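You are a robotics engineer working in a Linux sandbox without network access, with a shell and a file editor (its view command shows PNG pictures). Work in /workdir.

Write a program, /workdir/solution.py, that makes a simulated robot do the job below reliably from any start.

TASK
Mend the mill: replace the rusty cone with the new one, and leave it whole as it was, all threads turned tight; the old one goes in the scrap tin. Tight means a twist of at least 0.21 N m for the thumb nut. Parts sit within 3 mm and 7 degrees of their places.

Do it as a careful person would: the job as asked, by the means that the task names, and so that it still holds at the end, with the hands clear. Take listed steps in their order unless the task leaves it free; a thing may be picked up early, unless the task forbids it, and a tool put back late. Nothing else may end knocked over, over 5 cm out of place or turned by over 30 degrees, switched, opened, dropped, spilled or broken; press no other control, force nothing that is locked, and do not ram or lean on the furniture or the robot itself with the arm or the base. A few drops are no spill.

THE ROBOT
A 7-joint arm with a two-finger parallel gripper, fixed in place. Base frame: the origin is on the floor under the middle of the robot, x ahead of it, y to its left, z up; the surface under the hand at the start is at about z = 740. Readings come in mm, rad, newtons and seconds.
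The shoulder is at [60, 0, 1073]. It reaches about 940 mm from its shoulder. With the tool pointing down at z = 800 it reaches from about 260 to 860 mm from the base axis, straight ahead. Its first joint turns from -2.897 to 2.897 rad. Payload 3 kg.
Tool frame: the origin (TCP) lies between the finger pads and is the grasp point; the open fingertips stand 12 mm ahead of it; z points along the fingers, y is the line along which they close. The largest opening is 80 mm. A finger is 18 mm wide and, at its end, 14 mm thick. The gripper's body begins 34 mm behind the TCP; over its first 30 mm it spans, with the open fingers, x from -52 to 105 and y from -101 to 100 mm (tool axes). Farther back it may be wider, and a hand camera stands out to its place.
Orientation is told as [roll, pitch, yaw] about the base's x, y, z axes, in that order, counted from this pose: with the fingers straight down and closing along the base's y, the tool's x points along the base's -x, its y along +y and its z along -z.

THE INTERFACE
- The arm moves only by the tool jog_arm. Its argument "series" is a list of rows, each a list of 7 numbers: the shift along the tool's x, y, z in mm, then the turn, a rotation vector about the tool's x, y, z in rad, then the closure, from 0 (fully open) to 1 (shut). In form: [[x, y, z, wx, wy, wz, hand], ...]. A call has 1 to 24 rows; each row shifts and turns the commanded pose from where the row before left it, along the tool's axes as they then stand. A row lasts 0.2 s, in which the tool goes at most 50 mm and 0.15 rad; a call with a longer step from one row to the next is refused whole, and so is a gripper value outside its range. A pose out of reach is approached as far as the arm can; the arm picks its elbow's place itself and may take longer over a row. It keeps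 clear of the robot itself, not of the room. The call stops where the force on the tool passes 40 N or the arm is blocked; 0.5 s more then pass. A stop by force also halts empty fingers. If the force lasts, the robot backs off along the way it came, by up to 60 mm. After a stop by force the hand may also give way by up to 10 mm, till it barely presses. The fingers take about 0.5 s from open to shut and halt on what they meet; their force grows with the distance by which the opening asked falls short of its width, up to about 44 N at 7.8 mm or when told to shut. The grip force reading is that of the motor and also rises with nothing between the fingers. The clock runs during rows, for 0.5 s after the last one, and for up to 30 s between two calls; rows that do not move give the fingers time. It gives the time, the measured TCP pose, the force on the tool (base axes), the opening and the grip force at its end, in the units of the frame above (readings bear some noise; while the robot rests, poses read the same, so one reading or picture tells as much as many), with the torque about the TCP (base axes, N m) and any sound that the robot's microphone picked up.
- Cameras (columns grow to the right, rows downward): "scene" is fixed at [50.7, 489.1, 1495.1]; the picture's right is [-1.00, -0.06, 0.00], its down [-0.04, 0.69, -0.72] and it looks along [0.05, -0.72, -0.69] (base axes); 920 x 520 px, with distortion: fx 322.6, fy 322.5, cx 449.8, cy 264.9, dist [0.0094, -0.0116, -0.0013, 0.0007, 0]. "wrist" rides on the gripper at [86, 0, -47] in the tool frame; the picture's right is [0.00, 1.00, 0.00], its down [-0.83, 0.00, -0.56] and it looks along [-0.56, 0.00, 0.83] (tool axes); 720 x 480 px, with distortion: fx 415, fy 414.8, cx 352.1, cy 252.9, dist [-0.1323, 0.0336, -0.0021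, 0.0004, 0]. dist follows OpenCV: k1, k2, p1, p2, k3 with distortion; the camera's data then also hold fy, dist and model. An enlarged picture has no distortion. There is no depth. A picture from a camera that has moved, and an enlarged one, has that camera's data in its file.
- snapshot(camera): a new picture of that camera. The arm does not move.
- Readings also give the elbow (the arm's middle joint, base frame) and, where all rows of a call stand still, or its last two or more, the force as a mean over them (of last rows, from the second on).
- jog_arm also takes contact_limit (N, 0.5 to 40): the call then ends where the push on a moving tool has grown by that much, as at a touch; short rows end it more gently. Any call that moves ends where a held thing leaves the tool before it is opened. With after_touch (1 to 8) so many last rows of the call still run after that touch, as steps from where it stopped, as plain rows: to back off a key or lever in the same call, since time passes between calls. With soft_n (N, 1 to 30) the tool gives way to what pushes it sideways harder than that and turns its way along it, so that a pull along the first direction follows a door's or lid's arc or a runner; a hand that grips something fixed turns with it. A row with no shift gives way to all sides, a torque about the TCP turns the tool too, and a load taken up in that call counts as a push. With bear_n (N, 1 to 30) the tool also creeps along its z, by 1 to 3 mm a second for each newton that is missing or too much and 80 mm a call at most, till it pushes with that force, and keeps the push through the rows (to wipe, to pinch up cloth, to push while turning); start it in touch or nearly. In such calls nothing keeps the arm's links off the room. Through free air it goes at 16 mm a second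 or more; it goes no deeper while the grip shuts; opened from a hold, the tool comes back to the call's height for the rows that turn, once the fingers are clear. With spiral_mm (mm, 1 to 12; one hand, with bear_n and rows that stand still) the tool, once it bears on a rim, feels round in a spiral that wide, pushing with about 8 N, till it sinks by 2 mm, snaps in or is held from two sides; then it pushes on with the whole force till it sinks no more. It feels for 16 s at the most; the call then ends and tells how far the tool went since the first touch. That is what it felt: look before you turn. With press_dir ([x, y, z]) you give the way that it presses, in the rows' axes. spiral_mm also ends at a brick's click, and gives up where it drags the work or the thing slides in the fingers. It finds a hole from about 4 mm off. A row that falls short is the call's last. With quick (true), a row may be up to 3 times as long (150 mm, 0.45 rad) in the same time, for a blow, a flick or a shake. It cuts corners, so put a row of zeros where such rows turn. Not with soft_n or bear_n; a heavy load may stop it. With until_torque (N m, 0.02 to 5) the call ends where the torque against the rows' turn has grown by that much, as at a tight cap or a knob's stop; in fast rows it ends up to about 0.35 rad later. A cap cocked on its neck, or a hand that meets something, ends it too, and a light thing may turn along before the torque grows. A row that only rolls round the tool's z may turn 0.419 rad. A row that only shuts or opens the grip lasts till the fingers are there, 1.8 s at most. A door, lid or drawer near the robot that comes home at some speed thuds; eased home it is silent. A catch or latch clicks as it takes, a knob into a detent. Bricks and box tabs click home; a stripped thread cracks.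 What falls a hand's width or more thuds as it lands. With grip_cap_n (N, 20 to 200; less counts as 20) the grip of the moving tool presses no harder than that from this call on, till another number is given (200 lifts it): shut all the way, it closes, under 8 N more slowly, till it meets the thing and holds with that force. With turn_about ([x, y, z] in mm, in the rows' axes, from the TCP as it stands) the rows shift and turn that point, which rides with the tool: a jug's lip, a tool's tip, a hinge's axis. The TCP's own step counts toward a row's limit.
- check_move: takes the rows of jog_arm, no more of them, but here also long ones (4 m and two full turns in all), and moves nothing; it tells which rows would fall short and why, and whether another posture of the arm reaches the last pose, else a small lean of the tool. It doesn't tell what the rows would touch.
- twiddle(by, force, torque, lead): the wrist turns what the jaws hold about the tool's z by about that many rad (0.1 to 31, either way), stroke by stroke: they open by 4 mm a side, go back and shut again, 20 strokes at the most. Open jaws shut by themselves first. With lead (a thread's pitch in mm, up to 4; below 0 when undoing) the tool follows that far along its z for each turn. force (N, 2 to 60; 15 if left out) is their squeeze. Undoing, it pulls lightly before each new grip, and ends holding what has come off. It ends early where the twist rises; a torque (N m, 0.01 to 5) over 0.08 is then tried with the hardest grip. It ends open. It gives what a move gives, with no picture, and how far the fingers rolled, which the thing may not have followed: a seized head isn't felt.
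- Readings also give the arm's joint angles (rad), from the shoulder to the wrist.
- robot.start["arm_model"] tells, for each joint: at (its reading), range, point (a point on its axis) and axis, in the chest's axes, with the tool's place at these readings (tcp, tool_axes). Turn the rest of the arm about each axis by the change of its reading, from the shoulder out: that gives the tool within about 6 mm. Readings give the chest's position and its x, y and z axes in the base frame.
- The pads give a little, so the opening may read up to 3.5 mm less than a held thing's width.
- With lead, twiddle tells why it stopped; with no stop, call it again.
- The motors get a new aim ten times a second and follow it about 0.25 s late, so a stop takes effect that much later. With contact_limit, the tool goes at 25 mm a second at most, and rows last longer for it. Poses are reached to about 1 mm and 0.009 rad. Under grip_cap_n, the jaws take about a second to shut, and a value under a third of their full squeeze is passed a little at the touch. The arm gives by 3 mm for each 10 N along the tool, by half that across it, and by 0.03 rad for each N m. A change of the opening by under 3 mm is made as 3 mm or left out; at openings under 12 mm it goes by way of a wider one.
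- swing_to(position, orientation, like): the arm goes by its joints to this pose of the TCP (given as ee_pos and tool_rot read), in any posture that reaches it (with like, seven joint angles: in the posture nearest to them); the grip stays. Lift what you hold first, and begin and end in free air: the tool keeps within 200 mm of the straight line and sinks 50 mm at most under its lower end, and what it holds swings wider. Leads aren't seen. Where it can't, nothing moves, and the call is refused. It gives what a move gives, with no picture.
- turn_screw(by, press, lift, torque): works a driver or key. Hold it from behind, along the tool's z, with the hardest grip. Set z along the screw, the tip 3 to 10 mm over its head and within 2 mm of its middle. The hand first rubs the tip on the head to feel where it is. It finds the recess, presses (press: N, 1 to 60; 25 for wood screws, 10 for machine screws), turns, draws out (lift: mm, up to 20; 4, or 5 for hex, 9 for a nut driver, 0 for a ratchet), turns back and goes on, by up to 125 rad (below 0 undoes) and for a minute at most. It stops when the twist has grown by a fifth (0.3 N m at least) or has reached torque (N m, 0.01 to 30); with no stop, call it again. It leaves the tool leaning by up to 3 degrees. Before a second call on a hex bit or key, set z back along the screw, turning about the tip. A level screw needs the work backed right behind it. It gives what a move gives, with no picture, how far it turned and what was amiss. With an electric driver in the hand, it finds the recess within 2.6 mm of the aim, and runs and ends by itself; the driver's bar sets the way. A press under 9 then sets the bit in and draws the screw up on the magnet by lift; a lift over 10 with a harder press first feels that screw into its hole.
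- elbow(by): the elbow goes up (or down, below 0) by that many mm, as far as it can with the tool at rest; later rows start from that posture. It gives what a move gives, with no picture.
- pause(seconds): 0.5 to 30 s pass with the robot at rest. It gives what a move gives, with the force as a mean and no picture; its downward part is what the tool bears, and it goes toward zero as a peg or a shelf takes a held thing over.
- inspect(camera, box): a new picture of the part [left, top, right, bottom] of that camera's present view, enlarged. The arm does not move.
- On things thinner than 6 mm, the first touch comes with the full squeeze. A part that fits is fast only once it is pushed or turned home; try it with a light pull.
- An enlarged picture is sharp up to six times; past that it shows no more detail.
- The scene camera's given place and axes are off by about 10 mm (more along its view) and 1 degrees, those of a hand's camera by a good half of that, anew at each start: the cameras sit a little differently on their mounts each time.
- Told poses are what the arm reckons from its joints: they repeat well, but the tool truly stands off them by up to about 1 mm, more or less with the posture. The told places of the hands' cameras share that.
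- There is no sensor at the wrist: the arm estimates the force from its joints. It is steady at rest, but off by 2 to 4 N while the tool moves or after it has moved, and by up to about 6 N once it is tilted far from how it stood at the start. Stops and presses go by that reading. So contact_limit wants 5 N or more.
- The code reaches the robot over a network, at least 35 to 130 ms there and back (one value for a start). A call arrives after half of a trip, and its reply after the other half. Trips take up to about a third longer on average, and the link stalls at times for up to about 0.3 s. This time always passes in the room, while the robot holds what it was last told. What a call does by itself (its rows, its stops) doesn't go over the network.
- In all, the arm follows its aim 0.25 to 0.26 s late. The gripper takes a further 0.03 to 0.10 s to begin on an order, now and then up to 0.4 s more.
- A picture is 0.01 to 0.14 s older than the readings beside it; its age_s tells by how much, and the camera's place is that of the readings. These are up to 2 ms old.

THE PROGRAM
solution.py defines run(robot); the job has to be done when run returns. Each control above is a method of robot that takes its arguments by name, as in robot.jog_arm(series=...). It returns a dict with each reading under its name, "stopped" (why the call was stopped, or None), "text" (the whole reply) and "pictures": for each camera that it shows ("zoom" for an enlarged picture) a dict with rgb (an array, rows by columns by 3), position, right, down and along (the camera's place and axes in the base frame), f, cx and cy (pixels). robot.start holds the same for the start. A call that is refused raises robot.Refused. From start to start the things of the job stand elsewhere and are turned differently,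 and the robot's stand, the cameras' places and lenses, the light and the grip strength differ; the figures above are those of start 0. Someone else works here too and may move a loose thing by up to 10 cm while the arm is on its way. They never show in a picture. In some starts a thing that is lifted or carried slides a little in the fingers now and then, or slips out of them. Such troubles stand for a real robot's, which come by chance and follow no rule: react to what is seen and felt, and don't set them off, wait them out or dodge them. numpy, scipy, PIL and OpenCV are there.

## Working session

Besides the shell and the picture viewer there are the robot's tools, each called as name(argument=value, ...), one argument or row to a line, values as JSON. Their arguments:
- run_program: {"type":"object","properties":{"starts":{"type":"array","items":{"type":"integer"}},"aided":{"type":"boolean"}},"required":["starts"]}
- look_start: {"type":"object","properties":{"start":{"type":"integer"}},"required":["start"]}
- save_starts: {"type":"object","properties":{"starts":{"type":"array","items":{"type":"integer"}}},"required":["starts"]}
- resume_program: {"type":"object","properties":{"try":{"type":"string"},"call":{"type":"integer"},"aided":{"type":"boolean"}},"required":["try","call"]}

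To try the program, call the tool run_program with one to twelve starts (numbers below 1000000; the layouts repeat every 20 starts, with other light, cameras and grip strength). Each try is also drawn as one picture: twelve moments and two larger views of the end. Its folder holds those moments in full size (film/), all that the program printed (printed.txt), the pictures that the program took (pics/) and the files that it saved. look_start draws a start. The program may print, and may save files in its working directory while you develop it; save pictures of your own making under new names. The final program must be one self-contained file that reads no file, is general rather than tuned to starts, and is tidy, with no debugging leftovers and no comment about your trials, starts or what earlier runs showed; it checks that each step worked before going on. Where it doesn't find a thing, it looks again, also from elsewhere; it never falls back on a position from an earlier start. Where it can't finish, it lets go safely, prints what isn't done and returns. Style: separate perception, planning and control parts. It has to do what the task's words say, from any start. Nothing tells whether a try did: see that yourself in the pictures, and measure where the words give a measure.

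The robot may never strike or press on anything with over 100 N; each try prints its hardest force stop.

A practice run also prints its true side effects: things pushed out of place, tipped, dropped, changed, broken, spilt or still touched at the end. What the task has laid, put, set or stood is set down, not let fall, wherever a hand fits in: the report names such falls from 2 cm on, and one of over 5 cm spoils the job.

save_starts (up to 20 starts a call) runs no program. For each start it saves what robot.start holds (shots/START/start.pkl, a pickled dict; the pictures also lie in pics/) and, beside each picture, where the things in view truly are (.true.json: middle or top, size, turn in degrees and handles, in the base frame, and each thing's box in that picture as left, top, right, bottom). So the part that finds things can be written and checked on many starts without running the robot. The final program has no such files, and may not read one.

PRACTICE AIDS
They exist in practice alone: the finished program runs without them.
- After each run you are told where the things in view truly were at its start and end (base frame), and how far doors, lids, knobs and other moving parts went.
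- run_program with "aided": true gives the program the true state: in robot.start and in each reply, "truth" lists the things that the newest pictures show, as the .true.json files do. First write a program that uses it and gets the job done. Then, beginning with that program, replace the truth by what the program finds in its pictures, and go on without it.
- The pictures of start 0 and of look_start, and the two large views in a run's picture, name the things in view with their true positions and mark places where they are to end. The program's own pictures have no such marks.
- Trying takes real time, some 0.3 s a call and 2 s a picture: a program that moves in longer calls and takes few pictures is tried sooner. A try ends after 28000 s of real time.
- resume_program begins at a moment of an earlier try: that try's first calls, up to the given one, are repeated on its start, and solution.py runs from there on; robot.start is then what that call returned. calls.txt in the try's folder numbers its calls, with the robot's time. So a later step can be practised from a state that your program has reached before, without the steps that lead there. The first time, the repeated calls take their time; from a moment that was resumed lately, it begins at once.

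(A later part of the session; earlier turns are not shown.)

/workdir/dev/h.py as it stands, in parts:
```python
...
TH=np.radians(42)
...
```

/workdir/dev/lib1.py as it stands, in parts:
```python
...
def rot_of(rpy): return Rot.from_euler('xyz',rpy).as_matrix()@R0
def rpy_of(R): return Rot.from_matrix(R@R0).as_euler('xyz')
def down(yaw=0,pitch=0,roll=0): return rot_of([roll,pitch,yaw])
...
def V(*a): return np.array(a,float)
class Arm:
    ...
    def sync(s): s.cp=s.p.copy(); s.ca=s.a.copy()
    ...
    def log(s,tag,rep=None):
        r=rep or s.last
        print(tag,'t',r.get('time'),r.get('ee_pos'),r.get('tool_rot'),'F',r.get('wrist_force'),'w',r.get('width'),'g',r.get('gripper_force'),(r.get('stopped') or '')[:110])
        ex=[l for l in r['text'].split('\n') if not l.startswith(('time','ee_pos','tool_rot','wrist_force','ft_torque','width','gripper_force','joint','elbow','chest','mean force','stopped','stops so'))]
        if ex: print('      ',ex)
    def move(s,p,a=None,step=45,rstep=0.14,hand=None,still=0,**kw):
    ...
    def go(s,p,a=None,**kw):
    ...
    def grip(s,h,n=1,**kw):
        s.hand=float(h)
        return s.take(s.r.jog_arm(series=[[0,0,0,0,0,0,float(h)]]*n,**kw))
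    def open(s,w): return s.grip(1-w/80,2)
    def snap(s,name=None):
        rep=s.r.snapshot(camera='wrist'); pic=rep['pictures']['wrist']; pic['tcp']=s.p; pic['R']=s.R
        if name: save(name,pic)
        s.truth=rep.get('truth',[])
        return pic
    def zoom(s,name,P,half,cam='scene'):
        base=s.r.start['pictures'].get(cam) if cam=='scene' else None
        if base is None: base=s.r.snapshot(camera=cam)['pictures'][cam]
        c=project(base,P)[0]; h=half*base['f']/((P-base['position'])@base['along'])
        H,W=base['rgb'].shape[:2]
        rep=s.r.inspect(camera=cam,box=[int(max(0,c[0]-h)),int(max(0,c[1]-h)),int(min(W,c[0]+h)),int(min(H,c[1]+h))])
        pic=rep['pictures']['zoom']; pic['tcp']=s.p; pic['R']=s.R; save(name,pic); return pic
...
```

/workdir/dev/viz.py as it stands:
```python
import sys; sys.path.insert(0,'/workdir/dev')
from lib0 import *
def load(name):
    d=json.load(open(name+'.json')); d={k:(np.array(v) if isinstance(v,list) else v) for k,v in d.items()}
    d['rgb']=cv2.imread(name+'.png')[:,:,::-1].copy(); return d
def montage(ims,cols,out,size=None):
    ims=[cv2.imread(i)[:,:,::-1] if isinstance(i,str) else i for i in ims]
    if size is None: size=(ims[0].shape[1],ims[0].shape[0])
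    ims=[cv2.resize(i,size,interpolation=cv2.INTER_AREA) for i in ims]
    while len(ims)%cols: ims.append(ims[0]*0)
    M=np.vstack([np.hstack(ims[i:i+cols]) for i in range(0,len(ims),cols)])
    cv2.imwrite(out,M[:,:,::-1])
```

```bash
cd /workdir; cat runs/004_start0/p0.json; echo; cat runs/004_start0/pics/017_wrist.json; echo; cat > dev/e1.py <<'E'
def run(robot):
    a=Arm(robot)
    a.go([*a.cp[:2],1000],hand=0); a.go([520,200,1000],[0,0,0])
    items=dict(hop=(500,-160,775,48),worm=(500,-59,767,36),hous=(501,40,766,45),ring=(500,160,753,36),nut=(479,300,749,24),crank=(399,229,757,55),cone=(734,110,752,28),rusty=(660,225,805,36),tin=(727,442,750,75),shaft=(660,225,910,20))
    for n,(x,y,z,h) in items.items():
        P=V(x,y,z)
        for k,(A,d,el) in enumerate((([0,-0.25,0],190,0.55),([0,0,-0.0 if n=='crank' else 0.6],190,0.9),([0,TH,2.0 if x<600 else 2.6],190,1.45))):
            if n=='crank' and k==0: A=[0,-0.25,0.3]
            R=rot_of(A); fw=V(np.cos(A[2]),np.sin(A[2]),0)
            cam=P-fw*d*np.cos(el)+V(0,0,d*np.sin(el))
            T=cam-R@V(86,0,-47)
            near=np.hypot(T[0]-660,T[1]-225)<170
            if near and T[2]<945: cam=P+(cam-P)*(945-z+cam[2]-T[2])/(cam[2]-z); T=cam-R@V(86,0,-47)
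            try:
                a.go([*a.cp[:2],max(a.cp[2],960)]); a.go([*T[:2],max(T[2],960)],A); a.go(T); a.grip(0,2)
                a.snap(f'{n}{k}'); a.zoom(f'{n}{k}z',P,h,'wrist')
            except Exception as e: print(n,k,e); a.sync()
E
cat dev/lib1.py dev/h.py dev/e1.py > solution.py
```

```text
{"position": [602.4, 138.8, 1065.5], "right": [-0.0065, 1.0, 0.0032], "down": [0.5038, 0.0005, 0.8638], "along": [0.8638, 0.0072, -0.5037], "f": 1645.0, "cx": -122.6, "cy": -56.4, "age_s": 0.027}
{"position": [462.8, 225.7, 950.5], "right": [-0.0026, 1.0, 0.001], "down": [0.3654, -0.0, 0.9309], "along": [0.9309, 0.0027, -0.3654], "f": 415.0, "cx": 352.1, "cy": 252.9, "fy": 414.8, "dist": [-0.1323, 0.0336, -0.0021, 0.0004, 0], "model": "radial", "age_s": 0.026}
```

resume_program(
  try="runs/010_start0",
  call=176,
)

```text
start 0: the program ran to its end; ended at 683 s after 294 calls; force stops 0; side effects: none; picture: runs/018_start0/film.png
truly, at the start (base frame, mm): cone middle [734.0, 110.0, 752.0], turned 167.0 degrees; mill housing middle [660.0, 225.0, 814.0], turned -90.0 degrees; seed hopper middle [660.0, 225.0, 852.0], turned -90.0 degrees; hopper lid middle [660.0, 225.0, 886.0], turned -90.0 degrees; mill crank middle [660.0, 194.0, 915.0], turned -90.0 degrees; thumb nut middle [660.0, 225.0, 919.0], turned -90.0 degrees; scrap tin top [727.0, 442.0, 744.0], turned -88.0 degrees; pin cap middle [570.0, -153.0, 748.0], turned -90.0 degrees; red slider middle [605.0, 85.0, 753.0], turned -100.0 degrees; swivel cover middle [571.0, -220.0, 752.0], turned -90.0 degrees; pin cap middle [640.0, -153.0, 748.0], turned -90.0 degrees; yellow slider middle [555.0, -295.0, 753.0], turned -90.0 degrees; pin cap middle [710.0, -153.0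, 748.0], turned -90.0 degrees
truly, at the end (base frame, mm): cone middle [734.0, 110.0, 752.0], turned 167.0 degrees; grinding ring middle [500.0, 160.0, 753.0], turned -90.0 degrees; mill housing middle [501.0, 40.0, 766.0], turned -90.0 degrees; feed worm middle [500.0, -59.0, 767.0], turned -90.0 degrees; seed hopper middle [500.0, -160.0, 768.0], turned -90.0 degrees; hopper lid middle [500.0, -160.0, 802.0], turned -89.0 degrees; mill crank middle [399.0, 229.0, 757.0], turned -90.0 degrees; thumb nut middle [479.0, 300.0, 749.0], turned 12.0 degrees; rusty cone middle [660.0, 225.0, 805.0], turned -90.0 degrees; scrap tin top [727.0, 442.0, 744.0], turned -88.0 degrees; poppy mill middle [655.0, 225.0, 832.0], turned -90.0 degrees; red slider middle [605.0, 85.0, 753.0], turned -100.0 degrees; mill leaflet middle [916.0, 90.0, 873.0], turned -97.0 degrees; scrap tin middle [727.0, 442.0, 751.0], turned -88.0 degrees; swivel cover middle [425.0, 385.0, 752.0], turned -92.0 degrees
```

```bash
cd /workdir; python3 -c "
import sys; sys.path.insert(0,'dev')
from viz import *
ims=[]
for k in '01':
  for n in 'hop worm hous ring nut'.split():
    im=cv2.imread(f'runs/018_start0/{n}{k}z.png')[:,:,::-1]; w=im.shape[1]; ims.append(im[::-1,::-1][:,w//2-240:w//2+240])
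for k in '01':
  for n in 'crank cone rusty tin shaft'.split():
    im=cv2.imread(f'runs/018_start0/{n}{k}z.png')[:,:,::-1]; w=im.shape[1]; ims.append(im[::-1,::-1][:,w//2-240:w//2+240])
montage(ims,5,'v/m.png',(340,340))
"
```

```text
(no output)
```

View /workdir/v/m.png

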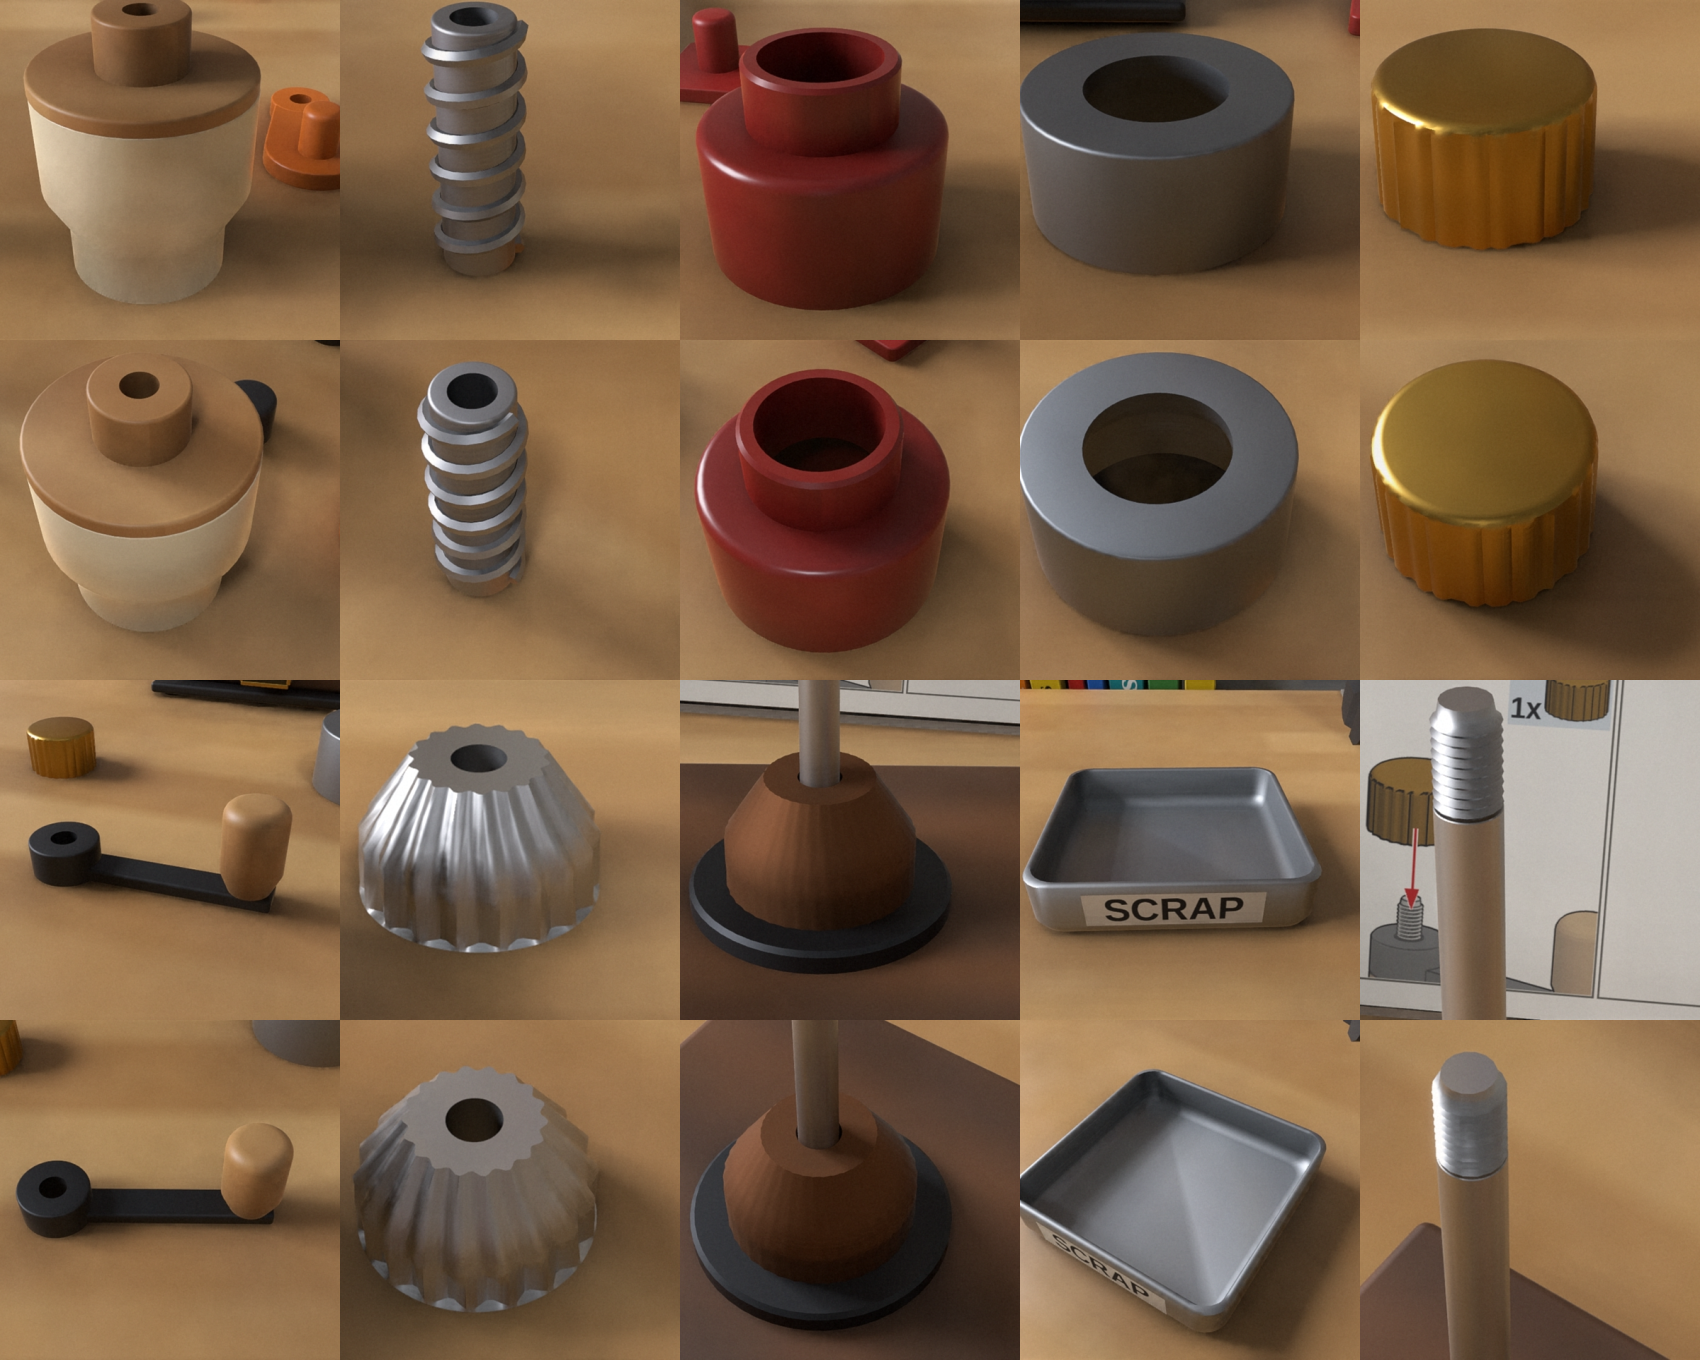

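```bash
cd /workdir; cat > dev/e2.py <<'E'
H=np.pi/2; TH=np.radians(42)
def lean(yaw,th,uy=0):
    R=Rot.from_euler('z',yaw).as_matrix()@Rot.from_euler('x',uy).as_matrix()@down(0,th)
    r=rpy_of(R); r[2]+=2*np.pi*np.round((yaw-r[2])/(2*np.pi)); return r
def tcp_for(P,A): return P-rot_of(A)[:,2]*3
class Spy(Arm):
    held=None; known={}; rel=None; tag=''
    def take(s,rep):
        Arm.take(s,rep); s.note(rep); return rep
    def note(s,rep):
        for t in rep.get('truth',[]):
            if 'centre' not in t or t['name'] in('pin cap','swivel cover'): continue
            n=t['name']; c=V(*t['centre'])
            if n==s.held:
                rel=s.R.T@(c-s.p)
                if s.rel is not None and (np.linalg.norm(rel-s.rel[0])>1.9 or abs(t['tilt']-s.rel[1])>2):
                    print('  SLIDE',n,s.tag,'t',s.last['time'],(rel-s.rel[0]).round(1),'world',(s.R@(rel-s.rel[0])).round(1),'tilt',s.rel[1],t['tilt'],'tcp',s.p,'w',s.last['width'],s.last['stopped'] or ''); s.rel=(rel,t['tilt'])
                if s.rel is None: s.rel=(rel,t['tilt'])
            elif n in s.known and np.linalg.norm(c-s.known[n][0])>4 and not(n=='hopper lid' and s.held=='seed hopper') and n!='thumb nut':
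                print('  MOVED',n,s.tag,'t',s.last['time'],s.known[n][0],c,'tilt',t['tilt'],'tcp',s.p)
            s.known[n]=(c,t['tilt'],t['yaw'])
    def see(s):
        s.note(s.r.snapshot(camera='wrist'))
class Lost(Exception): pass
def pick(a,n,xy,z,A,w,cap,loose=True):
    a.tag='pick'
    for k in range(4):
        G=tcp_for(V(*xy,z),A)
        a.go([*a.cp[:2],max(a.cp[2],1000 if not loose or k==0 else 900)]); a.go([*G[:2],a.cp[2]],A,hand=1-w/80); a.go([*G[:2],max(G[2]+30,850 if not loose else 0)]); a.see()
        if not loose: break
        c,tilt,yaw=a.known[n]
        if n=='mill crank': c=c-31*V(np.cos(np.radians(yaw)),np.sin(np.radians(yaw)),0)
        if tilt>10: raise Lost(n)
        if np.linalg.norm(c[:2]-xy)<3: break
        xy=c[:2]
    a.move(G,step=4,contact_limit=8); a.see()
    a.grip(1,2,grip_cap_n=cap); a.held=n; a.rel=None; a.note(a.last); a.tag='lift'
    print('grip',n,a.last['time'],a.last['width'],a.last['gripper_force'])
    a.move(G+[0,0,20],step=5); 
def carry(a,top,xy,A):
    a.go([*a.cp[:2],top],step=20); a.see(); a.tag='carry'; a.go([*xy,top],A,step=30); a.see()
def lower(a,G,w,mid=None):
    a.tag='lower'
    if mid is None: a.go(G+[0,0,12],step=25)
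    else:
        a.go([*G[:2],mid+6],step=15); a.move([*G[:2],mid-8],step=1.5,contact_limit=6)
        if a.last['stopped']: a.log('ENTER'); raise Lost('enter')
        a.move(G+[0,0,25],step=5,contact_limit=8)
    a.see(); a.move(G-[0,0,6],step=1.5,contact_limit=6)
    print('   set',a.held,round(a.p[2]-G[2],1),'' if a.last['stopped'] else 'NO TOUCH')
    a.held=None; a.open(w); a.go(a.cp+[0,0,60],step=20)
def run(robot):
    a=Spy(robot)
    try: job(a,robot)
    except Exception as e:
        print('ENDED',repr(e),a.held,a.last['text'][-300:]); a.take(robot.pause(seconds=3)); a.note(robot.snapshot(camera='scene')); a.see(); print(a.known.get(a.held))
def job(a,robot):
    a.go([480,150,1080],[0,0,0]); a.see()
    M=a.known['mill housing'][0]*[1,1,0]; az=np.arctan2(M[1],M[0]-60)
    a.go([M[0]-100,M[1]+100,1080],[0,0,0]); a.see()
    a.go(M+[0,0,1000],[0,0,az+0.8],hand=0.4); a.go(M+[0,0,924.5],step=10)
    for i in range(6):
        a.take(robot.twiddle(by=-31,lead=-1.25,force=20,torque=0.6)); a.sync()
        if a.last['gripper_force']>5: a.hand=1; break
    a.held='thumb nut'; a.rel=None; a.see(); a.tag='lift'
    S={'thumb nut':(M[0]-140,M[1]+90),'mill crank':(M[0]-260,M[1]+70),'seed hopper':(M[0]-190,M[1]-390),'feed worm':(M[0]-190,M[1]-280),'mill housing':(M[0]-190,M[1]-170),'grinding ring':(M[0]-190,M[1]-55)}
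    carry(a,975,S['thumb nut'],[0,0,H]); lower(a,V(*S['thumb nut'],753),50)
    A=[0,0,-H+0.1]
    pick(a,'mill crank',M[:2],909,A,44,30,False); carry(a,975,S['mill crank'],A); lower(a,V(*S['mill crank'],754),44)
    A0=lean(az+H,TH); P=(('seed hopper',875,51,76),('feed worm',860,43,40),('mill housing',841,53,56),('grinding ring',826,33,72))
    for n,zc,foot,w in P:
        pick(a,n,M[:2],zc,A0,w,30,False); carry(a,945+foot,S[n],lean(H,TH)); lower(a,tcp_for(V(*S[n],740+foot),lean(H,TH)),w)
    A1=lean(az+H,TH,0.1)
    pick(a,'rusty cone',M[:2],809,A1,56,30,False); T=a.known['scrap tin'][0]; At=lean(np.arctan2(T[1],T[0]-60)+2.6,TH)
    carry(a,965,T[:2],At); T=a.known['scrap tin'][0]; G=tcp_for(V(*T[:2],760),At); a.go([*G[:2],900]); lower(a,G,52)
    c=a.known['cone'][0]; a.go([*a.cp[:2],1000]); a.go(M+[-50,0,1000],[0,0,H])
    pick(a,'cone',c[:2],751,[0,0,0],56,30); S['cone']=(M[0]-190,M[1]+45-0); S['cone']=(M[0]-150,M[1]+200)
    carry(a,980,S['cone'],[0,0,H]); lower(a,V(*S['cone'],754),56)
    for n,zc,foot,w in (('cone',809,16,56),)+P[::-1]:
        pick(a,n,a.known[n][0][:2],740+foot,lean(H,TH),w,30); G=tcp_for(M+[0,0,zc],A0); carry(a,945+foot,G[:2],A0)
        if n=='cone':
            a.go([*G[:2],923+foot+8],step=15); a.move([*G[:2],923+foot-8],step=1.5,contact_limit=6)
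            if a.last['stopped']: a.log('ENTER'); raise Lost('enter')
            a.move([*G[:2],835],step=5,contact_limit=8); G=tcp_for(M+[0,0,zc],A1); a.move([*G[:2],833],A1,rstep=0.02); lower(a,G,w)
        else: lower(a,G,w,mid=923+foot+2-(50 if n=='seed hopper' else 0))
    c,tilt,yaw=a.known['mill crank']; c=c-31*V(np.cos(np.radians(yaw)),np.sin(np.radians(yaw)),0)
    a.go([*a.cp[:2],1000]); a.go([M[0]-100,M[1],1000],[0,0,0])
    pick(a,'mill crank',c[:2],751,A,44,30); carry(a,975,M[:2],[0,0,A[2]+0.07]); lower(a,M+[0,0,912],44,mid=937)
    pick(a,'thumb nut',a.known['thumb nut'][0][:2],751,[0,0,2.6],52,30); carry(a,975,M[:2],[0,0,2.6]); a.go(M+[0,0,942],step=8); a.move(M+[0,0,925],step=1,contact_limit=5); a.log('touch'); a.held=None
    for i in range(6):
        a.take(robot.twiddle(by=31,lead=1.25,force=20,torque=0.33)); a.log('tw'); a.sync()
        if a.last['stopped']: break
    a.go(M+[0,0,990],step=10); a.see(); print('DONE',a.known['mill crank'],a.known['thumb nut'])
E
cat dev/lib1.py dev/e2.py > solution.py
```

```text
(no output)
```

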